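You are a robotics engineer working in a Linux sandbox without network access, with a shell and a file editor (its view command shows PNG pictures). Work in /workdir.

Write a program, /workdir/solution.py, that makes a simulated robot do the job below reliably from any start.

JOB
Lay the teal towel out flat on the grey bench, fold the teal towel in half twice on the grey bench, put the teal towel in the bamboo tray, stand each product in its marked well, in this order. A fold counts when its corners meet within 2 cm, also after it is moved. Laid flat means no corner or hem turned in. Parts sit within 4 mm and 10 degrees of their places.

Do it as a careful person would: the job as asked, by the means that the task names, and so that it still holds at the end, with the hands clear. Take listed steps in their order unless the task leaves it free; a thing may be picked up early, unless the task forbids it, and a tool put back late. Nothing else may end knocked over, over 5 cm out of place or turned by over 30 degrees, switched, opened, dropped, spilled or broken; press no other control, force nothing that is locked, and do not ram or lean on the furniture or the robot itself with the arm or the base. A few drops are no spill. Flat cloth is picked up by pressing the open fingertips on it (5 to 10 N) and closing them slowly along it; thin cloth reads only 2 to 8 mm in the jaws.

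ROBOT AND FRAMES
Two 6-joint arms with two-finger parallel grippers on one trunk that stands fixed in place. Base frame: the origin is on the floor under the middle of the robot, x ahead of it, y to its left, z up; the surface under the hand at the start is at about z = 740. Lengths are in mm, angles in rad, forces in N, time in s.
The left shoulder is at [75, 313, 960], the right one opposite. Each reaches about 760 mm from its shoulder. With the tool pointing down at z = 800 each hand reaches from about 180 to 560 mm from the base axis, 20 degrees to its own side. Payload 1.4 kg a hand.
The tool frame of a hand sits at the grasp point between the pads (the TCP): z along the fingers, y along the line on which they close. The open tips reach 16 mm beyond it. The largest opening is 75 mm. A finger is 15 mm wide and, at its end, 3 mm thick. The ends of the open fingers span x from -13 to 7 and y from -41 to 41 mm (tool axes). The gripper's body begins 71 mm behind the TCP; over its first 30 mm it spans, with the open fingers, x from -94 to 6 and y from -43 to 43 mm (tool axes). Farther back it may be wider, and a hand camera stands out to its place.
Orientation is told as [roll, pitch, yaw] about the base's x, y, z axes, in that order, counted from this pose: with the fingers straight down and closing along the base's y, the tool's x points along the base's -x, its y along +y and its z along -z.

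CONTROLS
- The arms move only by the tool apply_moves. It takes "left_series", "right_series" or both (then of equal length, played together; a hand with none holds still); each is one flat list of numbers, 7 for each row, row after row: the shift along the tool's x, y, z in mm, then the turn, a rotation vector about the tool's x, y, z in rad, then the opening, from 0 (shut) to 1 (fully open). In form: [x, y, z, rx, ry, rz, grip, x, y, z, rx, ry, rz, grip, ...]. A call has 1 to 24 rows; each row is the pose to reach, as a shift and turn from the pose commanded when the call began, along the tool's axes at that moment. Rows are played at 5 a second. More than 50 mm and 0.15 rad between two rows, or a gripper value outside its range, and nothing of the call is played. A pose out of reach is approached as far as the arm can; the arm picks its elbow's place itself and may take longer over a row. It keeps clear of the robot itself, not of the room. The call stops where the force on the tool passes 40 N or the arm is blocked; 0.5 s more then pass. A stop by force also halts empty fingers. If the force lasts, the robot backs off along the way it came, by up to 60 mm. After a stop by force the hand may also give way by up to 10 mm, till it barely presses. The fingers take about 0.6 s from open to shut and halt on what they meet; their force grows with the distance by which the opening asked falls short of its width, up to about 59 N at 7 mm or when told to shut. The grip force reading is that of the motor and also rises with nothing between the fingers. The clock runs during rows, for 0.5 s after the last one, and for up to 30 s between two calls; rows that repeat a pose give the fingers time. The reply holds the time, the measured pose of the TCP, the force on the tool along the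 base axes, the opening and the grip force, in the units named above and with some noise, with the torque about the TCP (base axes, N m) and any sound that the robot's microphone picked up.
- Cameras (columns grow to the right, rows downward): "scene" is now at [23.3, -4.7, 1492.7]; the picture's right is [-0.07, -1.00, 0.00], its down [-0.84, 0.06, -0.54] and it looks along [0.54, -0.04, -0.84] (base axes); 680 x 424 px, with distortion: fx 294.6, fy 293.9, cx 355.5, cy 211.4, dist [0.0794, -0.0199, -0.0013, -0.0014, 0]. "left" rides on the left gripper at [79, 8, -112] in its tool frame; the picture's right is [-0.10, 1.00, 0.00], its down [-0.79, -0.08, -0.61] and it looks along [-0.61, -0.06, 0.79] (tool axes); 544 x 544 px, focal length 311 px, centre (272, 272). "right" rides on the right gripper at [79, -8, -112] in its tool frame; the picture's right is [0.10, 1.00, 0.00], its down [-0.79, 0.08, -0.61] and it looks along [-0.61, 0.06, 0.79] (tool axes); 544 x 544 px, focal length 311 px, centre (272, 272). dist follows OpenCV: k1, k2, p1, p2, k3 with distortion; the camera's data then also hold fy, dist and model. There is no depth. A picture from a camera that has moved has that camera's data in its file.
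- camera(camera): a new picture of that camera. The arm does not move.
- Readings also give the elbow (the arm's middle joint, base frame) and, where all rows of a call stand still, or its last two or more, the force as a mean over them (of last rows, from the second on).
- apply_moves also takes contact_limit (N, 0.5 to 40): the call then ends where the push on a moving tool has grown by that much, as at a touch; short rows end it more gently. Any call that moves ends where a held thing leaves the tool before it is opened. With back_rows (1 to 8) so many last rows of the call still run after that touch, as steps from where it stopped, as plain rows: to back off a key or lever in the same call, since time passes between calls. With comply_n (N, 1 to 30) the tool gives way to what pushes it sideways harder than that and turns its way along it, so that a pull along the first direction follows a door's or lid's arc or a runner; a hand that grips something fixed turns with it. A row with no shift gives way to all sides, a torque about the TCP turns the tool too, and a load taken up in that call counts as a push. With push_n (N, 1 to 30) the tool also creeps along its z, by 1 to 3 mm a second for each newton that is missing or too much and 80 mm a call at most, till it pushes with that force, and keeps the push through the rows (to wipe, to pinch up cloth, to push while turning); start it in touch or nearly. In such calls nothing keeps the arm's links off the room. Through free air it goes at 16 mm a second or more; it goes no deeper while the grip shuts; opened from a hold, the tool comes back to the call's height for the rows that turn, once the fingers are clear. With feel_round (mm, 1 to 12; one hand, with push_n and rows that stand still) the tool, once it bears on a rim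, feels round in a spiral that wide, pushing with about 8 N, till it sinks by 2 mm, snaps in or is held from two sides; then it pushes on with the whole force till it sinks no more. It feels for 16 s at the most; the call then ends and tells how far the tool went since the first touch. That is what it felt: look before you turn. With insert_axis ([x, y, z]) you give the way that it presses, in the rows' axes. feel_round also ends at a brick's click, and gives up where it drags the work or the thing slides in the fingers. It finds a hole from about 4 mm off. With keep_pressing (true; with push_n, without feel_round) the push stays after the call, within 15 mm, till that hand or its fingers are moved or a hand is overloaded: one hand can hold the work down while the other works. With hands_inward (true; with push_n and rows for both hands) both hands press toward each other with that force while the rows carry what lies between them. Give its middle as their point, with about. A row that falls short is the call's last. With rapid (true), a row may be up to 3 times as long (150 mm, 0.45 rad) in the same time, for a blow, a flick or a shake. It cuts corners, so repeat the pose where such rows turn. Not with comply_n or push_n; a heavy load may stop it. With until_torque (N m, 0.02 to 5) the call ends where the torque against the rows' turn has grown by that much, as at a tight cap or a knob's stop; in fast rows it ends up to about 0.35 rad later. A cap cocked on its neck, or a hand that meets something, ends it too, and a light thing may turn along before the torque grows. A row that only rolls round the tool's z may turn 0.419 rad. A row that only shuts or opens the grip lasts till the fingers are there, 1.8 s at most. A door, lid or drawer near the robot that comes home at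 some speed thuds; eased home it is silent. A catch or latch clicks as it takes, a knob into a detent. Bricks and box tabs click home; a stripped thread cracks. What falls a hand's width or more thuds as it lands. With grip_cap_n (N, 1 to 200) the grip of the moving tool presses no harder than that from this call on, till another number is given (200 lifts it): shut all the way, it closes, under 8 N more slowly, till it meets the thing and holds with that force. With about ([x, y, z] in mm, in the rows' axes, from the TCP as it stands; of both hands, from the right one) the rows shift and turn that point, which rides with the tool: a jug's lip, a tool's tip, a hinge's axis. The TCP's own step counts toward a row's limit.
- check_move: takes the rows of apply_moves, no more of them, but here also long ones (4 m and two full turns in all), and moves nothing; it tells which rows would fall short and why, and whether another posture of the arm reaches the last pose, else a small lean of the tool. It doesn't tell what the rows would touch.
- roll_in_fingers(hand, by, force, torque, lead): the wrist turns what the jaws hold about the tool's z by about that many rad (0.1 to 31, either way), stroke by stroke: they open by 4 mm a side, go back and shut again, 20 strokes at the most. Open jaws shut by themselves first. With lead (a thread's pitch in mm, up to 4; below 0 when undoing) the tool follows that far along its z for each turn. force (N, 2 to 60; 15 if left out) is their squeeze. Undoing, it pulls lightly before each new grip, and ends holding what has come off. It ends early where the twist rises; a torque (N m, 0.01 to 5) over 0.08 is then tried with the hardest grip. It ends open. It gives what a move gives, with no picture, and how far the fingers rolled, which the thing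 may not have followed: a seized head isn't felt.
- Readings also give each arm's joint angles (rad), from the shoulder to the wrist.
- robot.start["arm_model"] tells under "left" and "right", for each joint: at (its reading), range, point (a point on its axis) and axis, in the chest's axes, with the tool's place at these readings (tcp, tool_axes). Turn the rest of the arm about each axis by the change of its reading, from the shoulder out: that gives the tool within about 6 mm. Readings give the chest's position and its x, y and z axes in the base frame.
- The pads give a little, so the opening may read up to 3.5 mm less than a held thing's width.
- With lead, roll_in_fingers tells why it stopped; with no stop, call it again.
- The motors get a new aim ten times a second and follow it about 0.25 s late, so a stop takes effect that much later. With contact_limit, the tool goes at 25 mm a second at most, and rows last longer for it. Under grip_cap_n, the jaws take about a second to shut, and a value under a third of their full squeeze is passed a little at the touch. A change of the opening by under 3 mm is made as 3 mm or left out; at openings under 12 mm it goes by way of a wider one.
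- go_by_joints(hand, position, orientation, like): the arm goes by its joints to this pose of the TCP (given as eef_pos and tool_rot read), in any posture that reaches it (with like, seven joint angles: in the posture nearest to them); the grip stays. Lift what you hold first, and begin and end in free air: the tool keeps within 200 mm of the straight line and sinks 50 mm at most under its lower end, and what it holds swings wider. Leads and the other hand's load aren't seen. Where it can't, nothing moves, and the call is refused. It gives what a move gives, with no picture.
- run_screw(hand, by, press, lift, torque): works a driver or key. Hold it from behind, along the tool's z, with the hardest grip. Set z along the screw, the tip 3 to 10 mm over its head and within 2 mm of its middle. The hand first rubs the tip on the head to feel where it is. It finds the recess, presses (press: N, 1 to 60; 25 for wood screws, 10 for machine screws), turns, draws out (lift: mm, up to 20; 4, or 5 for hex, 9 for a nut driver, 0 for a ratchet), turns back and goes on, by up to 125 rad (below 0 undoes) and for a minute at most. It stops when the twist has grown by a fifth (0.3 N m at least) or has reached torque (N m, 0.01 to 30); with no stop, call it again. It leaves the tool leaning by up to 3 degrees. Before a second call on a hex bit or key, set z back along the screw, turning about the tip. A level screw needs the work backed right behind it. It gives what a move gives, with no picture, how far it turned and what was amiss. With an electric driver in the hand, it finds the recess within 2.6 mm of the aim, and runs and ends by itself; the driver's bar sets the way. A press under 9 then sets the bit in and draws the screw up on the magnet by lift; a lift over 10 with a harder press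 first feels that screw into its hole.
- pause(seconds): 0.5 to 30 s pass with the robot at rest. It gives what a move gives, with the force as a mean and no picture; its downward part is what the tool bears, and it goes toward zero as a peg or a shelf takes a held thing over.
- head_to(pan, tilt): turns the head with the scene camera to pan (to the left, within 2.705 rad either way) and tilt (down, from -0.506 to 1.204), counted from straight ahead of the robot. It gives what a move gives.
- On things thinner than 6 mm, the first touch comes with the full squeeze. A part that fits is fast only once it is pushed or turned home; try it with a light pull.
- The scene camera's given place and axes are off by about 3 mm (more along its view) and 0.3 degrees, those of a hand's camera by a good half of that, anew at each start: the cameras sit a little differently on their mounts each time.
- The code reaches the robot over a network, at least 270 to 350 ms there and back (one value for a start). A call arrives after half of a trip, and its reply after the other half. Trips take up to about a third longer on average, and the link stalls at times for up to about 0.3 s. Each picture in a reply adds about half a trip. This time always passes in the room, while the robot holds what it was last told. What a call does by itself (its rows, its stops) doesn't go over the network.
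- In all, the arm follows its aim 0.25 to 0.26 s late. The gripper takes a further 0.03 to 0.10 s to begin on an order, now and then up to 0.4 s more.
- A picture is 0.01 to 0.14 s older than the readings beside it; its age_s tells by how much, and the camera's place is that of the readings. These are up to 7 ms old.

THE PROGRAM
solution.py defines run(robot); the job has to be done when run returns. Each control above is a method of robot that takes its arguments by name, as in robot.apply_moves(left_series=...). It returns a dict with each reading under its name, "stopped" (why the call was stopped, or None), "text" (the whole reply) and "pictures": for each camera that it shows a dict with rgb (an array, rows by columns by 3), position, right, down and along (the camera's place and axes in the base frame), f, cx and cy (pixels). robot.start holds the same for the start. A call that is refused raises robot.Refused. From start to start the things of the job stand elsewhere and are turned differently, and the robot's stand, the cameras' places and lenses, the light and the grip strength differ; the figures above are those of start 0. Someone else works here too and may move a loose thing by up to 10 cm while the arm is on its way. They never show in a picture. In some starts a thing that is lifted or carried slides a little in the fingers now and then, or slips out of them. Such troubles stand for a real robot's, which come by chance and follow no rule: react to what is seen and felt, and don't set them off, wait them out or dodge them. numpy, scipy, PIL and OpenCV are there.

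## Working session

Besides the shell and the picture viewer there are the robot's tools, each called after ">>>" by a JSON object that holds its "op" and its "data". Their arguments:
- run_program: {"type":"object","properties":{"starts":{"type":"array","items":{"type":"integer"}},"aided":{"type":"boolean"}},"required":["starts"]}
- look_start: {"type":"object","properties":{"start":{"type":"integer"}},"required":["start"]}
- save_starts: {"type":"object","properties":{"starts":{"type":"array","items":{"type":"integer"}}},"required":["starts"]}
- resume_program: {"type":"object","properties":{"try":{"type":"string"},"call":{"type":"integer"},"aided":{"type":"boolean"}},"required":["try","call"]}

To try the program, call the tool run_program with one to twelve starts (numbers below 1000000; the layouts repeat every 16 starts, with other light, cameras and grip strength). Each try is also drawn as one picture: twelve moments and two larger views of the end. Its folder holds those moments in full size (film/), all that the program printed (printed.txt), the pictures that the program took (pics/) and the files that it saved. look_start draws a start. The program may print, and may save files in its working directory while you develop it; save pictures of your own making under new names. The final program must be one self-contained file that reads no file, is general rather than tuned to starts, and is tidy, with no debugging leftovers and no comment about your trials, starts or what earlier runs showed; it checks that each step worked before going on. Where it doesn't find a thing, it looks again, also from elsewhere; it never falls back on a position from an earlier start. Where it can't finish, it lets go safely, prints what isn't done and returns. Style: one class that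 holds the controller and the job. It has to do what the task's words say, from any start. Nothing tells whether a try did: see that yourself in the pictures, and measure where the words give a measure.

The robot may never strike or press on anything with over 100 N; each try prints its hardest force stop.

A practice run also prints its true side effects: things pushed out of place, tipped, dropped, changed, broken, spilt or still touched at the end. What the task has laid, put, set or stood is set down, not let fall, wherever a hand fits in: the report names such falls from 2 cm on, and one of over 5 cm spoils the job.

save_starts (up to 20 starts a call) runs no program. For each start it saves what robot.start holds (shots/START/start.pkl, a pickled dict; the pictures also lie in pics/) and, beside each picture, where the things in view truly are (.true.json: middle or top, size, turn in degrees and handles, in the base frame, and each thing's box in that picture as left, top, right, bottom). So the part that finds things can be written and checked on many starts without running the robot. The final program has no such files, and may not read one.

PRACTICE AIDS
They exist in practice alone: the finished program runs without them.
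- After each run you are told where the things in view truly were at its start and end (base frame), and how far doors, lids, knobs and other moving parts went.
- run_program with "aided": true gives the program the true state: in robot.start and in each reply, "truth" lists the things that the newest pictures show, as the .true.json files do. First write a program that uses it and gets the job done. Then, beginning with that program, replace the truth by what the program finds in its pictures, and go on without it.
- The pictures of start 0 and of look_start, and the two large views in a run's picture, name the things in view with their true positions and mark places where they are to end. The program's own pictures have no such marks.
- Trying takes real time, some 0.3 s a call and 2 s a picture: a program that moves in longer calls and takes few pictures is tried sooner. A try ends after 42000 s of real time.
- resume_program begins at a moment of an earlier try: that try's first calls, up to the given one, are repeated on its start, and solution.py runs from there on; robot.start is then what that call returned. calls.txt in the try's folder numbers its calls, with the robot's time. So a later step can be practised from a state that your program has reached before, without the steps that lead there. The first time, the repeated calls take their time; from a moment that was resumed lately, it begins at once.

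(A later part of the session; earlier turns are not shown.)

```bash
cd /workdir; cat src/e_cloth.py src/h_job.py
```

```text
    # -------------------------------------------------------------- handling the towel

    def find_lane(self, view):
        """The middle of the free strip of bench between the tray and the goods."""
        grid = ground(200, 565, -500, 450, BENCH + 8, 2)
        red, _, blue = np.moveaxis(sample(view["rgb"], project(view, grid)), -1, 0)
        wooden = grid[(red > 1.5 * blue + 0.1).sum(1) > 2, 0, 1]
        right = placed(self.things["tray"], [(x, y, 0) for x in (-120, 120) for y in (-120, 120)])[:, 1].max()
        left = wooden[wooden > right + 100].min(initial=450)
        margin = min(175, (left - right) / 2)
        return np.clip(-60, right + margin, left - margin)

    def pinch_pose(self, hand, point, yaw):
        """The tool's orientation for a pinch at a point, as upright as there is room for; None if there is none."""
        room, tilt = max(((min(self.room(hand, *by_tips(point + lift * UP, facing(yaw, tilt))) for lift in (-10, 70)), tilt)
                          for tilt in range(-30, 41, 10)), key=lambda option: min(option[0], 10) - abs(option[1]) / 10)
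        return facing(yaw, tilt) if room > 2 else None

    def press(self, spots, opening, depth=14):
        """Set the fingertips down on the cloth, each hand at its (point, rotation), and press with some 8 N."""
        self.move({hand: [by_tips(p + 14 * UP, R)] for hand, (p, R) in spots.items()}, opening=opening)
        self.move({hand: [by_tips(p + at_height(p - self.tips(hand), -depth), R)] for hand, (p, R) in spots.items()},
                  step=8)

    def pinch(self, spots, opening, depth=14, sweeps=None):
        """Press the open fingers on the cloth and close them slowly along it. With a sweep (direction, roll) the
        leading finger stays where it is, and the hand rolls on so that the other one keeps down on the bench."""
        self.press(spots, opening, depth)
        pressed = {hand: self.aim(hand) for hand in spots}

        def row(hand, index, gap):
            p, R = pressed[hand]
            direction, roll = sweeps[hand] if sweeps else (np.zeros(3), 0)
            closed = (opening - max(gap, 6)) / 2
            share = min(1, (opening / max(gap, 6) - 1) / (opening / 20 - 1))
            tips = p + TIP * R[:, 2] + closed * direction - 0.6 * (index % 2) * UP
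            return *by_tips(tips, leaning(R, bearing(direction), share * roll)), gap

        for _ in range(4):
            if self.play({hand: [row(hand, i, gap) for i, gap in enumerate(
                    [*np.linspace(self.opening[hand], min(13, self.opening[hand]), 13)[1:], 0, 0])] for hand in spots}):
                break
            self.opening.update({hand: self.gap(hand) * (self.gap(hand) > 13) for hand in spots})
            self.move({hand: [row(hand, 0, self.gap(hand))[:2]] for hand in spots}, step=8)

    def holds(self, hand):
        return self.opening[hand] == 0 and self.gap(hand) > 1.2

    def set_opening(self, hands, opening):
        self.play({hand: [(*self.aim(hand), opening)] for hand in hands})

    def rise(self, hands, by=50):
        """Lift the hands, also where a first call ends because the fingers turn out to be empty."""
        tops = [{hand: (self.tips(hand) + by * UP, self.aim(hand)[1]) for hand in hands}]
        return self.carry(tops, step=25, rest=0) or self.carry(tops, step=25, rest=0)

    def drape(self, stations, **options):
        """Carry the cloth through stations. Tells whether the hands got there and still hold it."""
        return self.carry(stations, **options) and all(self.holds(hand) for hand in stations[0])

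    def let_go(self, hands=HANDS, opening=45):
        self.set_opening(hands, opening)
        self.rise(hands, 60)
        self.park(hands)

    def take_corner(self, hand, corner, grips):
        """Pinch a corner, seen as (point, inward bearing, merit), and lift it a little. Gives the twist of the grip
        that held, or None."""
        point, inward, merit = corner
        for inset, aside, twist, opening in grips:
            def spot():
                place = point + inset * heading(inward) - aside * SIDE[hand] * heading(inward + 90)
                return place, self.pinch_pose(hand, place, inward + twist * SIDE[hand])

            place, R = spot()
            if R is None:
                continue
            if self.pose(hand)[0][2] < 830:
                self.move({hand: [by_tips(place + 75 * UP, R)]}, opening=OPEN)
            else:
                self.travel({hand: by_tips(place + 75 * UP, R)}, opening=OPEN)
            near = [c for c in self.towel_corners(self.look(hand), point[2])
                    if np.linalg.norm(c[0] - point) < 25 and abs(wrapped(c[1] - inward)) < 30]
            if near:
                point, inward, _ = near[0]
            elif merit > 10:
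                return None
            place, better = spot()
            self.pinch({hand: (place, R if better is None else better)}, opening)
            self.rise([hand], 45)
            if self.holds(hand):
                return twist
        return None

    def spread(self, first, shake):
        """Take the towel by this corner and the next, let it hang and lay it down again; with shake it first hangs
        by the one alone. Tells whether the towel was taken up at all."""
        flip = 180 * (abs(wrapped(first[1] - 35)) > 100)
        twists = {"right": self.take_corner("right", first, [(24, 0, flip, 42), (33, 0, flip, 50), (40, 0, flip, 62)])}
        if twists["right"] is None:
            self.let_go(["right"])
            return False
        way = [(300, -110, 845, 38, 0), (305, -169, 795, 60, 25)]
        if shake:
            spot = self.tips("right")
            way[:1] = [(spot[0], spot[1] - self.lane, 900, 30, 10), (470, 30, 1100, 45, 45), (420, -20, 960, 50, 25)]
        held = self.drape([{"right": (np.array([x, self.lane + y, z]), facing(yaw, tilt))}
                           for x, y, z, yaw, tilt in way], step=30)

        def adjacent(corner):
            """How much a corner looks like the other end of a hem that leads to the right hand."""
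            hem = self.tips("right") - corner[0]
            twist = wrapped(corner[1] - bearing(hem))
            return (corner[2] - 0.4 * min(abs(twist - 45), abs(twist + 45) + 15)
                    - max(0, abs(np.linalg.norm(hem) - 265) - 45) / 3)

        second = max(self.towel_corners(self.look("scene")), key=adjacent, default=None) if held else None
        if second:
            flip = 180 * (abs(wrapped(second[1] + 35)) > 100)
            grips = [(28, 14, 45, 42), (28, 14, 45, 46), (33, 0, 0, 54)] if not flip else [(26, 0, 180, 44)] * 2
            twists["left"] = self.take_corner("left", second, grips)
        if twists.get("left") is None:
            self.carry([{"right": (at_height(self.tips("right"), CLOTH + 10), self.aim("right")[1])}], step=20)
            self.let_go()
            return True
        half = np.clip(np.linalg.norm(self.tips("left") - self.tips("right")) / 2 - 3, 105, 130)

        def hem(x, z, reach):
            return {hand: (np.array([x, self.lane + half * SIDE[hand], z]),
                           leaning(leaning(facing((twists[hand] % 180 * 0.9 - 52) * SIDE[hand]), -90 * SIDE[hand], 17),
                                   0, reach)) for hand in HANDS}

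        self.carry([hem(330, 880, 10), hem(450, 1025, 25), hem(530, 1045, 38)], step=30)
        self.lay_down([hem(440, 890, 20), hem(325, 778, 5), hem(275, 757, -5), hem(250, 753, -12), hem(250, 741, -12)])
        return True

    def lay_down(self, stations):
        """Lay the hanging towel down along stations, also if one hand has lost it, and let go."""
        if not self.carry(stations, step=20):
            self.carry(stations[1:], step=20)
        self.let_go()

    def redrape(self, quad, far):
        """Lift the towel by its far or its near corners till it hangs free, and lay it down again. The way down
        starts at a shallow slope, so that the lower hem trails and isn't tucked under."""
        right, left = quad[[1, 2] if far else [0, 3]]
        across = unit(left - right)
        along = np.cross(UP, across) * (1 if far else -1)
        holding = self.take_edge({"right": (right, along, across), "left": (left, along, -across)}, 1)
        if holding is None:
            return self.let_go()
        half = (TOWEL - sum(inset for inset, _ in holding.values())) / 2 - 6
        if far:
            way = [(450, 850, 0), (330, 1045, 0), (212, 1050, -10), (285, 1000, -5), (505, 775, 0), (525, 751, 0)]
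        else:
            way = [(320, 850, 10), (470, 1045, 35), (595, 1050, 55), (520, 1000, 45), (300, 775, 10), (280, 751, 0)]
        stations = [{hand: (np.array([x, self.lane + half * SIDE[hand], z]), leaning(facing(-90 * SIDE[hand]), 0, lean))
                     for hand in HANDS} for x, z, lean in way]
        self.carry(stations[:3], step=30, rest=5)
        self.lay_down(stations[3:])

    def smooth(self, quad):
        """Draw the two near corners towards the robot and apart, with the shut fingers pressing on them."""
        spots, ends = {}, {}
        for hand, corner in (("right", quad[0]), ("left", quad[3])):
            R = leaning(leaning(facing(-60 * SIDE[hand]), -90 * SIDE[hand], 10), 0, -8)
            spots[hand] = corner + 28 * unit(quad.mean(0) - corner), R
            ends[hand] = by_tips((225, self.lane + 141 * SIDE[hand], CLOTH - 13), R)
        if self.travel({hand: by_tips(p + 50 * UP, R) for hand, (p, R) in spots.items()}, opening=0):
            self.press(spots, 0, 12)
            self.move({hand: [pose] for hand, pose in ends.items()}, step=10)
            self.rise(HANDS, 60)

    def lay_flat(self):
        """Get the towel to lie flat in the lane, with four free corners. Gives those."""
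        smoothed = lifts = misses = 0
        for _ in range(30):
            view = self.overlook()
            quad, sides, area = self.towel_quad(view)
            corners = self.towel_corners(view)
            free = [next((c for c in corners if np.linalg.norm(c[0] - q) < 15 and c[2] > 0
                          and abs(wrapped(c[1] - bearing(quad.mean(0) - q))) < 25), None) for q in quad]
            near, far = (bool(area > least and free[i] and free[i - 3] and 265 < sides[i] < 335)
                         for i, least in ((3, 0.45), (1, 0.6)))
            self.robot.p('FLAT', round(area, 3), sides.round(), [bool(f) for f in free], quad[[0, 3], :2].round().tolist())
            in_lane = (abs(quad[[0, 3], :2] - [(220, self.lane - 157), (220, self.lane + 157)]) < 35).all()
            if area > 0.955 and all(free) and sides.min() > 290 and in_lane:
                return quad
            if area > (0.72 if near else 0.85) and smoothed < 1 + (area > 0.85):
                smoothed += 1
                self.smooth(quad)
                continue
            smoothed = 0
            if (near or far) and lifts % 4 < 3:
                self.redrape(quad, far and (not near or lifts % 2 == 1))
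            else:
                corners.sort(key=lambda c: abs(wrapped(c[1] - 10)) / 12 - c[2])
                corners = [free[0]] * near + corners[:3] + [(quad.mean(0), 30, 0)]
                taken = self.spread(corners[misses % len(corners)], lifts > 0 and not near)
                misses = 0 if taken else misses + 1
            lifts += 1
        raise Unfinished("the towel won't lie flat")

    def take_edge(self, grips, layers):
        """Pinch and raise corners that lie in so many layers; a grip is (corner, along, across), two directions into
        the cloth, and the fingers close along the first. Gives each hand's way across and its tilt, or None."""
        back, across_by, opening, roll, more_roll, least_tilt = PINCHES[layers]
        holding = {}

        def sweep(hand, p, R):
            along = grips[hand][1]
            tips = p + TIP * R[:, 2] + opening / 2 * along
            return along, next((angle for angle in range(more_roll, 0, -2)
                                if self.room(hand, *by_tips(tips, leaning(R, bearing(along), angle))) > 1), 0)

        def spot(hand, height):
            corner, along, across = grips[hand]
            point = at_height(corner + back * along + across_by * across, BENCH + 4.5 * layers)
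            for tilt in range(least_tilt, 41, 5):
                R = leaning(facing(bearing(across), tilt), bearing(along), roll)
                if self.room(hand, *by_tips(point, R)) > 3:
                    break
            return point + height * UP, R

        if not self.travel(self.station({hand: spot(hand, 60) for hand in grips}), opening=OPEN):
            return None
        for _ in range(3):
            empty = [hand for hand in grips if hand not in holding]
            for hand in empty:
                corner, along, across = grips[hand]
                grips[hand] = self.towel_end(self.look(hand), corner, -along, across, 4.5 * layers), along, across
                if grips[hand][0] is None:
                    return None
            poses = self.station({hand: spot(hand, 0) for hand in grips})
            poses = {hand: poses[hand] for hand in empty}
            self.pinch({hand: (p + TIP * R[:, 2], R) for hand, (p, R) in poses.items()}, opening,
                       14 + 4 * (layers == 4), {hand: sweep(hand, *pose) for hand, pose in poses.items()})
            taken = {hand: ((self.tips(hand) - grips[hand][0]) @ grips[hand][2],
                            np.degrees(np.arcsin(poses[hand][1][:, 2] @ grips[hand][2]))) for hand in empty}
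            self.rise(empty, 28)
            holding.update({hand: taken[hand] for hand in empty if self.holds(hand)})
            if len(holding) == len(grips):
                return holding
            self.shift([hand for hand in empty if hand not in holding], 30 * UP, opening=OPEN)
            back, opening, roll = back + 2, min(OPEN, opening + 6), roll + 3
        return None

    def fold(self, quad, layers):
        """Fold the far edge onto the near one."""
        along = unit(quad[0] + quad[3] - quad[1] - quad[2])
        across = {hand: SIDE[hand] * np.cross(UP, along) for hand in HANDS}
        holding = self.take_edge({"right": (quad[1], along, across["right"]),
                                  "left": (quad[2], along, across["left"])}, layers)
        if holding is None:
            return self.let_go()
        x, y, _ = quad[[0, 3]].mean(0)  # the rising hands draw the towel off the robot and to the middle of the lane
        drawn = np.array([max(0, 280 - x), np.clip(self.lane + 5 - y, -15, 15) * (layers == 1), 0])
        ends = {"right": quad[0] + drawn, "left": quad[3] + drawn}
        span = np.linalg.norm(self.tips("left") - self.tips("right"))

        def station(before, height, trail):
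            tips = {hand: at_height(ends[hand] - (short + before) * along + (holding[hand][0] + inwards) * across[hand],
                                    BENCH + 7 * layers + height) for hand, (short, inwards) in FOLDS[layers].items()}
            strain = max(0, np.linalg.norm(tips["left"] - tips["right"]) - span - 4)
            return {hand: (tips[hand] + strain / 2 * across[hand],
                           leaning(facing(bearing(across[hand]), holding[hand][1]), bearing(-along), trail))
                    for hand in HANDS}

        # The way down is steep, so that the flap doesn't drag the towel along, and ends with the hem lying flat.
        for way in ([(200, 80, 0), (178, 152, 0), (135, 122, 0), (95, 94, 0), (60, 70, 0)], [(25, 40, 20)],
                    [(11, 22, 35), (0, 9, 40)]):
            if not self.drape([station(*place) for place in way], step=12):
                self.carry([station(25, 40, 20), station(0, 12, 30)], step=12)
                break
            seen = {hand: self.towel_end(self.look(hand), ends[hand], along, across[hand], 4.5 * layers)
                    for hand in HANDS}
            moved = {hand: corner - ends[hand] for hand, corner in seen.items() if corner is not None}
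            for hand in HANDS:
                ends[hand] = ends[hand] + moved.get(hand, sum(moved.values()))
                if hand in moved: self.robot.p('W', hand, ends[hand], None, (self.tips(hand) - ends[hand]).round(), np.round(holding[hand]))
        aside = {hand: self.aim(hand)[1][:, 1] * np.sign(self.aim(hand)[1][2, 1]) for hand in HANDS}
        self.play({hand: [(*self.aim(hand, (gap - 5) / 2 * aside[hand]), gap) for gap in (12, 20, 28, 36, 44, 44)]
                   for hand in HANDS})
        self.carry([station(-4, 27, 34), station(-18, 42, 26), station(-18, 90, 10)], step=10)

    def slide(self, middle, goal, angle, via=None):
        """Press the open fingers on the middle of the folded towel, turn it by an angle and slide it to a goal; it
        may do the first of the turn at another point. The hand goes a little farther, as the arm and the cloth give."""
        stops = [middle, goal] if via is None else [middle, via, via, goal]
        stops[-1] = goal + unit(goal - stops[-2]) * min(12, np.linalg.norm(goal - stops[-2]))
        angle += np.clip(angle / 2, -13, 13)
        R = facing(35 - angle / 2)
        if self.travel(self.station({"right": (middle + 45 * UP, R)}), opening=OPEN):
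            self.press({"right": (middle, R)}, OPEN, 9)
            z = self.aim("right")[0][2] - TIP
            self.carry([{"right": (at_height(stop, z), turn(np.radians(share * angle) * UP) @ R)}
                        for stop, share in zip(stops[1:], (1,) if via is None else (0, 0.55, 1))], step=12)
            self.rise(["right"], 60)

    def stroke(self, quad):
        """Hold the stack down where its creases meet and stroke its top layer out towards the loose corners."""
        out, side = unit(quad[3] - quad[2]), unit(quad[3] - quad[0])
        middle = at_height(quad.mean(0), BENCH + 20)
        pin = middle - 44 * (out + side), leaning(facing(45), bearing(out + side), 20)
        R = leaning(facing(-30), bearing(-2 * out - side), 25)
        way = [at_height(middle + ahead * out + aside * side, BENCH + z)
               for ahead, aside, z in ((0, 36, 60), (0, 36, 30), (5, 38, 13), (76, 56, 13), (100, 62, 30))]
        self.travel(self.station({"right": (pin[0] + 40 * UP, pin[1]), "left": (way[0], R)}), opening=24)
        self.press({"right": pin}, 24, 22)
        self.carry([{"left": (p, R)} for p in way[1:]], step=8)
        self.rise(HANDS, 50)

    def put_in_tray(self, quad):
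        """Take the stack by the middle of its first crease, which faces the tray, and draw it over the rim."""
        along, across = unit(quad[3] - quad[0]), unit(quad[1] - quad[0])
        holding = self.take_edge({"right": (quad[0], along, across)}, 4)
        if holding:
            tray = self.things["tray"]
            yaw = squared(tray[2])
            middle = at_height(tray, 0) + (holding["right"][0] - TOWEL / 4) * heading(yaw)
            way = [(at_height(self.tips("right"), 790), leaning(facing(bearing(across)), bearing(along), 25))]
            way += [(middle + back * heading(yaw + 90) + z * UP, leaning(facing(yaw), yaw + 90, lean))
                    for back, z, lean in ((110, 815, 20), (-25, 805, 20), (-45, 765, 28))]
            self.drape([{"right": spot} for spot in way], step=12)
        self.let_go(["right"], 55)

    # -------------------------------------------------------------- the job

    def folded(self, view, layers):
        """The towel's corners, if its outline is that of a towel that lies in so many layers; else None."""
        quad, sides, area = self.towel_quad(view, layers)
        self.robot.tw(layers, quad, sides, area)
        wanted, slack = ((152, 152, 305, 305), 32) if layers == 2 else ((153,) * 4, 42)
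        return quad if 0.88 < area * layers < 1.16 and abs(np.sort(sides) - wanted).max() < slack else None

    def corner_gap(self, quad, index, height):
        """Look straight down on a corner of the folded towel, and tell how far apart its layers' corners lie."""
        quad = quad * (1, 1, 0) + height * UP
        yaw = -bearing(quad[index] - arm_base("right"))
        self.travel({"right": self.viewpoint("right", quad[index], 180, yaw, -10)}, opening=OPEN)
        gap = self.corner_spread(self.look("right"), quad, index)
        self.robot.gap(index, height, gap)
        return gap

    def fold_twice(self, quad):
        """Fold the flat towel, turn the strip so that it points ahead, and fold it again, while all goes well."""
        self.fold(quad, 1)
        strip = self.folded(self.overlook(), 2)
        if strip is None or any(self.corner_gap(strip, index, BENCH + 11) > 27 for index in (3, 0)):
            return
        goal = np.array([354, self.lane - 55, strip[0, 2]])
        for tries in range(5):
            ahead = strip[1] + strip[2] - strip[0] - strip[3]
            crosswise = np.linalg.norm(ahead) < 1.5 * TOWEL
            angle = -bearing(ahead) - 90 * crosswise
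            if abs(angle) > 8 + 3 * tries or np.linalg.norm(strip.mean(0) - goal) > 20 + 3 * tries:
                self.slide(strip.mean(0) + UP, goal, angle, goal + (5, 68, 0) if crosswise else None)
            else:
                self.fold(strip, 2)
            strip = self.folded(self.overlook(), 2)
            if strip is None:
                return

    def stow(self, strict):
        """Tidy the twice folded towel and put it in the tray. Gives how far apart its corners lie there, or None if
        it didn't get there. If strict, it stays on the bench unless its corners meet."""
        strokes = slides = 0
        for _ in range(7):
            stack = self.folded(self.survey(["tray"]), 4)
            if stack is None:
                return None
            x, y, yaw = self.things["tray"]
            if np.linalg.norm(stack.mean(0)[:2] - (x, y)) < 45:
                return self.corner_gap(stack, 3, BENCH + 22)
            gap = self.corner_gap(stack, 3, BENCH + 17)
            middle, yaw = at_height(stack.mean(0), BENCH + 17), squared(yaw)
            goal = np.array([np.clip(x - (self.lane - y) * np.tan(np.radians(yaw)), 330, 430), self.lane, middle[2]])
            angle = 0.7 * yaw - bearing(stack[1] + stack[2] - stack[0] - stack[3])
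            if 18 < gap < 45 and strokes < 2 and not slides:
                strokes += 1
                self.stroke(stack)
            elif gap > NEAT + 2 and strict or abs(middle[1] - self.lane) > 130:
                return None
            elif (abs(angle) > 10 or np.linalg.norm(middle - goal) > 25) and slides < 2:
                slides += 1
                self.slide(middle, goal, angle)
            else:
                self.put_in_tray(stack)
        return None

    def do_towel(self):
        """Lay the towel flat, fold it twice and put it in the tray; where that goes wrong, open it and begin anew.
        Tells whether its corners meet."""
        for attempt in range(1, ATTEMPTS + 1):
            self.lane = self.find_lane(self.survey(["tray"]))
            self.fold_twice(self.lay_flat())
            gap = self.stow(attempt < ATTEMPTS)
            if gap is not None and (gap <= NEAT or attempt == ATTEMPTS):
                return gap <= NEAT
            self.robot.again()
            stack = self.folded(self.overlook(), 4)
            if stack is not None and attempt < ATTEMPTS:
                self.spread((at_height(stack[3], BENCH + 17), bearing(stack.mean(0) - stack[3]), 0), True)
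        raise Unfinished("the towel isn't folded and in the tray")

    def stop_safely(self):
        """Set down what the hands hold, and take them away."""
        if self.taken_at is not None:
            self.set_down(self.taken_at)
        holding = [hand for hand in HANDS if self.holds(hand)]
        if holding:
            self.lay_down([{hand: (at_height(self.tips(hand), CLOTH + 10), self.aim(hand)[1]) for hand in holding}] * 2)
        self.park()

    def run(self):
        left_to_do = ["fold the towel and put it in the tray", "stand the products in their wells"]
        try:
            self.calibrate()
            neat = self.do_towel()
            left_to_do[:1] = [] if neat else ["make the towel's corners meet within 2 cm"]
            self.stand_products()
            left_to_do.pop()
            self.park()
        except (Unfinished, self.robot.Refused) as trouble:
            print("Stopped:", trouble)
            with suppress(self.robot.Refused):
                self.stop_safely()
        print("Not done: " + "; ".join(left_to_do) if left_to_do else "Done.")
```

```bash
cd /workdir; cat src/d_wares.py src/f_wares.py src/g_place.py
```

```text
    # -------------------------------------------------------------- seeing the products
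    # A product's pose is six numbers: its middle, and its axis from foot to cap.

    def likeness(self, view, name, blur):
        """A map of the view's edges (by their doubled angle) and of how much it has the colour of a product's cap."""
        if blur not in view:
            smooth = cv2.GaussianBlur(np.log(view["rgb"] + 0.1).astype("f4"), (0, 0), 0.8)
            smooth += smooth - smooth.mean(2, keepdims=True)  # steps in colour count double
            gx, gy = (cv2.Sobel(smooth, -1, i, 1 - i) / 8 for i in (1, 0))
            tensor = np.dstack([(gx * gx - gy * gy).sum(2), (2 * gx * gy).sum(2)])
            tensor /= (np.linalg.norm(tensor, axis=2, keepdims=True) + 0.02 ** 2) ** 0.8
            view[blur] = cv2.GaussianBlur(tensor * cv2.erode(view["clear"], None)[..., None], (0, 0), blur)
        off = np.linalg.norm(chroma(view["rgb"]) - chroma(SHAPES[name][3]), axis=2)
        colour = view["clear"] * (view["rgb"].max(2) > 0.3) / (1 + (off / 0.2) ** 4)
        return np.dstack([view[blur], cv2.GaussianBlur(colour, (0, 0), blur)]).astype("f4")

    def product_scores(self, view, likeness, name, poses):
        """How well a view bears out each of these poses of a product."""
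        points, directions, faces, inside = product_model(name)
        middles, axes = poses[:, :3], unit(poses[:, 3:])
        towards = unit(view["eye"] - middles)
        across = unit(np.cross(towards, axes))
        frames = np.stack([across, np.cross(axes, across), axes], 1)
        pixels, ahead, within = (project(view, middles[:, None] + own @ frames)
                                 for own in (points, points + 0.5 * directions, inside))
        dx, dy = np.moveaxis(ahead - pixels, -1, 0)
        length = np.hypot(dx, dy) + 1e-6
        edges = sample(likeness, pixels)
        strength = (edges[..., 0] * (dy * dy - dx * dx) - edges[..., 1] * 2 * dx * dy) / length ** 2
        weights = length * (faces * (towards * axes).sum(1, keepdims=True) >= 0)
        return (strength * weights).sum(1) / weights.sum(1) * (0.1 + sample(likeness, within)[..., 2].mean(1))

    def surface(self, points):
        """The height of the caddy or the bench under these points."""
        caddy = self.things["caddy"]
        own = placed((0, 0, -caddy[2]), points - at_height(caddy, 0))
        return np.where((abs(own[:, :2]) < (100, 65)).all(1), CADDY_TOP, BENCH)

    def product_prior(self, name, poses):
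        """How likely these poses of a product are in themselves: it is mostly upright, and never sunk in wood."""
        rise = unit(poses[:, 3:])[:, 2]
        in_well = (rise > 0.995) & (np.linalg.norm(poses[:, :3] - self.seat(name)[:3], axis=1) < 6)
        return np.where(in_well, 1.5 + (name in self.stood),
                        (underside(name, poses) > self.surface(poses[:, :3]) - 8) * (1 + 0.3 * (rise > 0.85)))

    def fit_product(self, views, name, poses, spreads):
        """From these first guesses, the product's pose that fits the views best, and its score in each view. The
        spreads are the sizes of the changes to try, round by round."""
        chance = np.random.default_rng(0)
        for spread in spreads:
            maps = [self.likeness(view, name, max(0.5, spread * (0.3 if view["camera"] == "scene" else 0.9)))
                    for view in views]
            for _ in range(3):
                scores = np.array([self.product_scores(view, likeness, name, poses)
                                   for view, likeness in zip(views, maps)])
                order = np.argsort(-scores.sum(0) * self.product_prior(name, poses))
                best, score = poses[order[0]], scores[:, order[0]]
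                cells = np.round(poses[order[:3000], :3] / (2 * spread))
                poses = poses[order[np.sort(np.unique(cells, axis=0, return_index=True)[1])[:int(6 + 10 * spread)]]]
                changes = chance.normal(0, spread, (len(poses) * 60, 6)) * np.repeat([1, 0.04], 3)
                changes[::3, 3:] = 0
                poses = np.r_[poses, np.tile(poses, (60, 1)) + changes * chance.uniform(0.2, 1, (len(changes), 1))]
        return np.r_[best[:3], unit(best[3:])], score

    def find_product(self, views, name):
        """Search the bench for a product that stands or lies; gives its pose and its score in each view."""
        radius, height = SHAPES[name][:2]
        spots = ground(240, 800, -200, 600, 0, 5).reshape(-1, 3)
        spots[:, 2] = self.surface(spots)
        guesses = np.array([np.c_[spots + middle * UP, np.tile(axis, (len(spots), 1))] for middle, axis in
                            [(6 + height / 2, UP)] + [(3 + radius, heading(angle)) for angle in range(0, 360, 20)]])
        caps = guesses[..., :3] + (height / 2 - 4) * guesses[..., 3:]
        cues = np.array([sample(self.likeness(view, name, 4), project(view, caps)) for view in views])
        cue = (cues[..., 2] * np.linalg.norm(cues[..., :2], axis=-1) ** 0.5).sum(0)
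        guesses = guesses.reshape(-1, 6)[np.argsort(-cue.ravel())[:20000]]
        known = [self.seat(name), self.products.get(name, guesses[0])]
        return self.fit_product(views, name, np.r_[known, guesses], (4, 2.5, 1.2))

    def refine_product(self, view, name, guess, freedom):
        """Fit a product's outline to a view; the rows of freedom are the likely changes of the guessed pose.
        Gives the pose and how well its sides, its foot and its cap match."""
        amounts = np.zeros(len(freedom))
        for span in (6, 4, 3, 2, 2):
            pose = guess + amounts @ freedom
            points, normals, parts = product_outline(name, pose, view["eye"])
            spots = project(view, points)
            push = np.stack([project(view, points + 0.01 * d) - spots for d in np.eye(3)], 1) / 0.01
            across = unit((normals[..., None] * push).sum(1))
            pixels, strength, visible = self.trace(view, spots, across, span)
            colours = sample(view["rgb"], np.array([pixels - 3 * across, pixels + 3 * across]))
            inside, outside = np.linalg.norm(chroma(colours) - chroma(SHAPES[name][3]), axis=2)
            strength *= (parts != 1) | (inside < outside + 0.12)  # the foot has the cap's colour
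            error, push = ((spots - pixels) * across).sum(1), (push * across[:, None]).sum(2)
            jacobian = np.c_[push, push * ((points - pose[:3]) @ pose[3:])[:, None]] @ freedom.T
            weight = (strength > 0) * (1 + (error / (0.5 * span)) ** 2) ** -2 / (0.6 * span) ** 2
            amounts -= np.linalg.solve(np.eye(len(freedom)) + jacobian.T @ (jacobian * weight[:, None]),
                                       amounts + jacobian.T @ (weight * error))
        pose = guess + amounts @ freedom
        matches = np.bincount(parts, np.tanh(4 * strength) / (1 + error ** 2), 3)
        shares = (matches + 1) / (np.bincount(parts, visible, 3) + 3)
        return np.r_[pose[:3], unit(pose[3:])], (shares + 0.05).prod() ** (1 / 3) - 0.05

    def see_product(self, view, name, guess, freedom, reach, cost):
        """The best outline fit from first guesses within reach of this one: across it, along it and in depth.
        Each mm that a fit lies off the guess costs it so much of its score."""
        ray = unit(guess[:3] - view["eye"])
        across = unit(np.cross(guess[3:], ray))
        axes = np.c_[[across, np.cross(ray, across), ray], np.zeros((3, 3))]
        fits = [self.refine_product(view, name, guess + shift @ axes, freedom)
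                for shift in product(*(range(-size, size + 1, 4) for size in reach))]
        return max(((pose, score - cost * np.linalg.norm(pose - guess)) for pose, score in fits), key=lambda f: f[1])

    def hide_products(self, view, before=None):
        """Leave out the parts of a view that the products cover: all of them, or those that stand before one."""
        rim = np.array([heading(angle) for angle in range(0, 360, 30)])
        distances = {name: np.linalg.norm((pose[:3] - view["eye"])[:2]) for name, pose in self.products.items()}
        for name, pose in self.products.items():
            radius, height = SHAPES[name][:2]
            points = np.r_[(radius + 2) * rim - height / 2 * UP, (radius + 2) * rim + (height / 2 + 2) * UP]
            points = pose[:3] + points @ swing(UP, pose[3:]).T
            ahead = ((points - view["eye"]) @ view["axes"][:, 2]).min() > 10
            if ahead and distances[name] < distances.get(before, np.inf):
                cv2.fillConvexPoly(view["clear"], cv2.convexHull(project(view, points).astype("i4")), 0)

    def see_caddy(self, view):
        """Fit the caddy to a close view, in which the products hide a part of it. Tells whether it was found."""
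        start, clear = self.things["caddy"], view["clear"].copy()
        self.hide_products(view)
        for shift in sorted(product(range(-12, 13, 6), repeat=2), key=np.linalg.norm):
            self.things["caddy"], view["slack"] = start + [*shift, 0], np.zeros(6)
            self.aim_camera(view)
            if self.fit([view], ["caddy"], (8, 8, 5, 3, 2), slack=3)[0] > 0.6:
                break
            self.things["caddy"] = start
        view["clear"] = clear
        return self.things["caddy"] is not start

    # -------------------------------------------------------------- planning for the products

    def seat(self, name):
        """The pose of a product that stands in its well."""
        return np.r_[placed(self.things["caddy"], (*WELLS[name][:2], WELL_FLOOR + SHAPES[name][1] / 2)), UP]

    def seated(self, name):
        off = self.products[name] - self.seat(name)
        return np.hypot(*off[:2]) < 7 and off[2] < 8 and np.linalg.norm(off[3:]) < 0.15

    def grasp(self, name, pose, spin, tilt):
        """The hand's pose on a product, tilted against the product's axis and spun about it."""
        radius, height = SHAPES[name][:2]
        towards = bearing(pose[3:] if pose[5] < 0.7 else pose[:3] - arm_base("left"))
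        R = swing(UP, pose[3:]) @ facing(towards + spin, tilt)
        p = pose[:3] + (max(32, height - 30) - height / 2) * pose[3:]
        lowest = p[2] + (hand_balls(2 * radius + 18)[:12, :3] @ R[2]).min()
        return p + max(0, max(BENCH, underside(name, pose)) + 4 - lowest) * UP, R

    def clearances(self, name, pose, tilts, others):
        """For each tilt and spin of the hand on a product: how clear it is of each of the other (name, pose) and,
        last, of the furniture and the arm's own limits. Beyond 15 mm the plainer grasp is the better one."""
        table = np.full((len(tilts), len(SPINS), len(others) + 1), -99.0)
        balls = hand_balls(2 * SHAPES[name][0] + 18)
        caddy = self.things["caddy"]
        for (i, tilt), (k, spin) in product(enumerate(tilts), enumerate(SPINS)):
            p, R = self.grasp(name, pose, spin, tilt)
            if arm_joints("left", p, R)[3] < -8 or abs(R[2, 1]) > np.hypot(*pose[3:5]) * pose[5] + 0.05:
                continue
            points = balls[:, :3] @ R.T + p
            outside = abs(placed((0, 0, -caddy[2]), points - at_height(caddy, BENCH))) - (100, 65, CADDY_TOP - BENCH)
            distances = []
            for other, other_pose in others:
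                along = (points - other_pose[:3]) @ other_pose[3:]
                across = np.linalg.norm(points - other_pose[:3] - along[:, None] * other_pose[3:], axis=1)
                distances.append(np.hypot((abs(along) - SHAPES[other][1] / 2).clip(0),
                                          (across - SHAPES[other][0]).clip(0)) + 99 * (other == name))
            distances.append(np.minimum(np.linalg.norm(outside.clip(0), axis=1), points[:, 2] - BENCH - 8)
                             + 15 * (np.arange(len(balls)) < 24))  # the fingers' ends have to get close
            clear = (np.array(distances) - balls[:, 3]).min(1)
            table[i, k] = np.minimum(clear, min(15, 1.5 * self.room("left", p, R))) - (1 - R[0, 0] ** 2) - abs(tilt) / 30
        return table

    def plan(self, names):
        """The next of these products to take, in the order that keeps the hand clearest to the end: that clearance,
        the product, and the grasp's spin and tilt."""
        others = [(name, pose) for name in SHAPES for pose in (self.products[name], self.seat(name))]
        tables = {name: [self.clearances(name, pose, TILTS, others) for pose in (self.products[name], self.seat(name))]
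                  for name in names}

        @cache
        def best(waiting):
            there = [*((name in names and name not in waiting) == bool(i % 2) for i, (name, _) in enumerate(others)), True]
            options = []
            for name in waiting:
                pick, place = (table[..., there].min(2) for table in tables[name])
                clear = np.minimum(pick.max(1), place.max(1))
                rest = best(waiting - {name})[0] if len(waiting) > 1 else 0
                options.append((np.exp(-clear.max() / 4) + rest, clear.max(), name,
                                SPINS[pick[clear.argmax()].argmax()], TILTS[clear.argmax()]))
            return min(options)

        return best(frozenset(names))[1:]

    def destination(self, name, tilt, direct):
        """The pose in which a product held at this tilt is put down, the hand's orientation there, and whether that
        is directly in its well. If not, it is a free spot from which the product can be taken anew."""
        def clear(pose, tilts):
            return self.clearances(name, pose, tilts, list(self.products.items())).min(2)

        radius, height = SHAPES[name][:2]
        pose = self.seat(name)
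        direct = direct and clear(pose, [tilt]).max() > TIGHT - 3
        if not direct:
            spot = max(((x, self.lane + y) for x in (380, 450) for y in (70, 10)), key=lambda spot: min(
                120, *(np.linalg.norm(other[:2] - spot) for other in self.products.values())))
            onward = clear(pose, TILTS).max(1)
            poses = [np.r_[spot, BENCH + radius, heading(angle)] for angle in range(0, 360, 30)]
            pose = max([np.r_[spot, BENCH + height / 2, UP]] + poses, key=lambda pose: min(
                clear(pose, [tilt]).max(), np.minimum(clear(pose, TILTS).max(1), onward).max()))
        return pose, self.grasp(name, pose, SPINS[clear(pose, [tilt]).argmax()], tilt)[1], direct

    # -------------------------------------------------------------- handling the products

    def view_from(self, target, index):
        """The left hand camera's picture of a target from one of three sides."""
        far = np.linalg.norm((target - arm_base("left"))[:2]) > 480
        self.travel({"left": self.viewpoint("left", target, *(FAR_VIEWS if far else NEAR_VIEWS)[index])}, opening=OPEN)
        return self.look("left")

    def search(self, views, name):
        """Find a product, adding views of it till enough of them agree, or of other parts of the bench."""
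        places = [(420, 420), (420, 130), (620, 420), (400, -80), (620, 0), (300, 300)]
        aimed = 0
        while True:
            pose, scores = self.find_product(views, name)
            agreeing = (scores[1:] > 0.12).sum()
            if agreeing >= 2 - (name in self.stood) + (pose[5] < 0.99) or aimed == 5 or not places:
                return pose, scores
            likely = agreeing or aimed < 1 + 2 * (name in self.stood)
            views.append(self.view_from(pose[:3] if likely else at_height(places.pop(0), CADDY_TOP), aimed % 3))
            aimed += bool(likely)

    def survey_products(self):
        """Find the caddy and the products, each product in two pictures of the left hand's camera if possible."""
        views = [self.survey(["caddy"])]
        loose = [self.products[name] if self.products else self.find_product(views, name)[0]
                 for name in SHAPES if name not in self.stood]
        if loose:
            views += [self.view_from(np.median(loose, 0)[:3], i) for i in range(3)]
        for i in range(3):
            views.append(self.view_from(at_height(self.things["caddy"], CADDY_TOP), i))
            if self.products:
                self.see_caddy(views[-1])
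        if not self.products:
            self.robot.p('RECAL', self.fit(views, FURNITURE, (14, 8, 5, 3, 2, 2), ["left"]).round(2).tolist())
        for name in SHAPES:
            pose, scores = self.search(views, name)
            self.products[name] = righted(pose)
            self.stood.discard(name)
            if self.seated(name) and scores[1:].max() > 0.12:
                self.stood.add(name)
            self.robot.found(name, pose, scores)

    def lower(self, point, goal, tolerance):
        """Bring a point that rides with the left hand down to a goal. Friction holds the joints back alike whenever
        they arrive from above, so each correction is a new descent. Tells whether nothing was in the way."""
        for _ in range(5):
            p, R = self.pose("left")
            error = goal - p - R @ point
            if np.linalg.norm(error * [1, 1, 0.25]) < tolerance:
                break
            if np.linalg.norm(self.aim("left")[0] - p) > 18 or not self.move(
                    {"left": [self.aim("left", error + 18 * UP), self.aim("left", error)]}, step=10):
                return False
        return True

    def sight(self, name, reach):
        """Correct the pose of the product that is about to be taken. Tells whether it is there and leans as thought."""
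        view, guess = self.look("left"), self.products[name]
        self.hide_products(view, name)
        freedom = np.diag([5, 5, 1.5 + 3.5 * guess[5], 0.1, 0.1, 0.02])
        pose, score = self.see_product(view, name, guess, freedom[:3 if guess[5] == 1 else 6], (reach, reach, 4), 0.011)
        if score < 0.45 and reach > 4:  # it may lean more than it seemed to
            near = guess + np.random.default_rng(0).normal(size=(3000, 6)) @ freedom * 1.2
            other = self.refine_product(view, name, self.fit_product([view], name, near, (2.5, 1.2))[0], freedom)
            if other[1] > max(0.5, score + 0.15):
                pose, score = other
        self.robot.p('SIGHT', name, pose - guess, round(score, 2))
        if score > 0.27:
            self.products[name] = righted(pose)
        return score > 0.27 and np.linalg.norm(pose[3:] - guess[3:]) < 0.15

    def grips(self, name):
        """Whether the fingers are shut on the product's body."""
        return self.holds("left") and abs(self.gap("left") + 1.2 - 2 * SHAPES[name][0]) < 3

    def pick(self, name, spin, tilt):
        """Take a product and lift it. Gives its pose in the tool's frame, or None if the hand stays empty."""
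        radius, height = SHAPES[name][:2]
        p, R = self.grasp(name, self.products[name], spin, tilt)
        above = self.products[name][2] + max(radius, height / 2 * self.products[name][5]) - p[2] + 25
        if not self.travel({"left": (p + above * UP, R)}, opening=2 * radius + 18):
            return None
        if not self.sight(name, 12) or self.seated(name):
            return None
        p, R = self.grasp(name, self.products[name], spin, tilt)
        self.move({"left": [(p + (above - 4) * UP, R)]}, rest=0)
        for check in (True, False):
            if not self.lower(np.zeros(3), p, 1.8) or check and not self.sight(name, 4):
                return None
            p = self.grasp(name, self.products[name], spin, tilt)[0]
        self.play({"left": [(*self.aim("left"), 0)] * 4}, grip_cap_n=GRIP)
        held = in_tool(self.pose("left"), self.products[name]) * [1, 0, 1, 1, 0, 1]
        self.taken_at = self.aim("left")
        if self.grips(name):
            self.shift(["left"], 60 * UP, step=12)
        if self.grips(name):
            return held
        self.set_down(self.taken_at)
        return None

    def set_down(self, pose):
        """Lower the left hand towards a pose till what it holds comes to rest, and let go."""
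        if self.holds("left"):
            p, R = pose
            if np.linalg.norm((self.aim("left")[0] - p)[:2]) > 8:
                self.travel({"left": (p + 65 * UP, R)}, step=30)
            while p[2] - 10 < self.aim("left")[0][2] > self.pose("left")[0][2] - 9:
                if not self.shift(["left"], -6 * UP, step=3):
                    break
        self.set_opening(["left"], min(OPEN, self.gap("left") + 19))

    def see_held(self, view, name, held):
        """How a product lies in the fingers now, in the tool's frame; it may have slid or swung in them."""
        p, R = view["tool"]
        self.products[name] = in_base((p, R), held)
        self.hide_products(view, name)
        fits = [(self.products[name], 0.33)]
        for angle in (0, 0.12, -0.12, 0.25, -0.25):
            guess = in_base((p, turn(angle * R[:, 1]) @ R), held)
            pivot = np.r_[np.cross(R[:, 1], guess[:3] - p), np.cross(R[:, 1], guess[3:])]
            freedom = np.r_[np.c_[R.T * [[4], [1.5], [4]], np.zeros((3, 3))], [pivot * (0.05 if angle else 0.015)],
                            [np.r_[0, 0, 0, R[:, 1] * 0.03]]]
            pose, score = self.see_product(view, name, guess, freedom, (0, 20, 8), 0.005)
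            fits.append((pose, score - 0.8 * np.linalg.norm(pose[3:] @ R - held[3:])))
        self.products[name], score = max(fits, key=lambda fit: fit[1])
        self.robot.p('HELD', in_tool((p, R), self.products[name]) - held, round(score, 2))
        return in_tool((p, R), self.products[name])

    def approach(self, name, held, aside):
        """Bring the held product to just above its well, by the camera. Gives its pose in the tool's frame and the
        point that its foot is aimed at, or None for that if something has changed and it has to begin again."""
        for above in (20, 3):
            view = self.look("left")
            before, held = held, self.see_held(view, name, held)
            if not self.see_caddy(view):
                self.survey(["caddy"])
                return held, None
            if np.linalg.norm(held[3:] - before[3:]) > 0.06:
                return held, None
            if above == 3 and np.linalg.norm(held - before) < 3:
                held = (held + before) / 2
            foot = held[:3] - SHAPES[name][1] / 2 * held[3:]
            (p, R), (seen_p, seen_R) = self.pose("left"), view["tool"]
            well = at_height(self.seat(name), CADDY_TOP)
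            self.robot.note(name, seen_p + seen_R @ foot - well, seen_R @ held[3:], held, 0, view["slack"])
            well += p + R @ foot - seen_p - seen_R @ foot + placed((0, 0, bearing(-R[:, 0])), (*aside, 0))
            if not self.lower(foot, well + above * UP, 0.6 if above == 3 else 2.5):
                return held, None
        return held, well

    def place(self, name, held):
        """Stand the held product in its well, or else set it down elsewhere. Tells whether it is in the well."""
        for aside in NUDGES + (None,):
            pose, R, direct = self.destination(name, np.degrees(np.arctan2(-held[3], -held[5])), bool(aside))
            R = swing(R @ held[3:], pose[3:]) @ R
            if not direct:
                self.taken_at = pose[:3] - R @ held[:3], R
                break
            self.travel({"left": (pose[:3] - R @ held[:3] + 58 * UP, R)}, step=30)
            if not self.grips(name):
                break
            held, well = self.approach(name, held, aside)
            if well is not None:
                self.robot.note(name)
                self.shift(["left"], -20 * UP, step=3)
                depth = well[2] - underside(name, in_base(self.pose("left"), held))
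                self.robot.p('DEPTH', depth)
                if depth > 8 and self.grips(name):
                    self.set_opening(["left"], 2 * SHAPES[name][0] + 18)
                    self.products[name] = self.seat(name)
                    self.stood.add(name)
                    return True
        self.set_down(self.taken_at)
        self.products[name] = in_base(self.taken_at, held)
        return False

    def stand(self, waiting):
        """Take one of the waiting products to its well. Gives its name, and whether all is still as it was seen."""
        clear, name, spin, tilt = self.plan(waiting)
        if clear < TIGHT:
            table = self.clearances(name, self.products[name], ANY_TILTS, list(self.products.items())).min(2)
            clear, tilt, spin = table.max(), ANY_TILTS[table.max(1).argmax()], SPINS[table.max(0).argmax()]
        self.robot.p('PLAN', name, clear, spin, tilt)
        if clear < TIGHT - 10:
            return name, False
        axis = self.products[name][3:]
        held = self.pick(name, spin, tilt)
        known = np.linalg.norm(self.products[name][3:] - axis) > 0.15 if held is None else self.place(name, held)
        self.shift(["left"], 70 * UP, step=15)
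        self.robot.done(name, tilt, known)
        return name, known

    def stand_products(self):
        """Stand every product in its well."""
        tries, known = dict.fromkeys(SHAPES, 0), False
        while True:
            if not known or len(self.stood) == len(SHAPES):
                self.survey_products()
            missing = [name for name in SHAPES if name not in self.stood]
            if not missing:
                return
            if min(tries[name] for name in missing) >= 8:
                raise Unfinished("not in its well: " + ", ".join(missing))
            name, known = self.stand([name for name in missing if tries[name] < min(map(tries.get, missing)) + 3])
            tries[name] += 1
```

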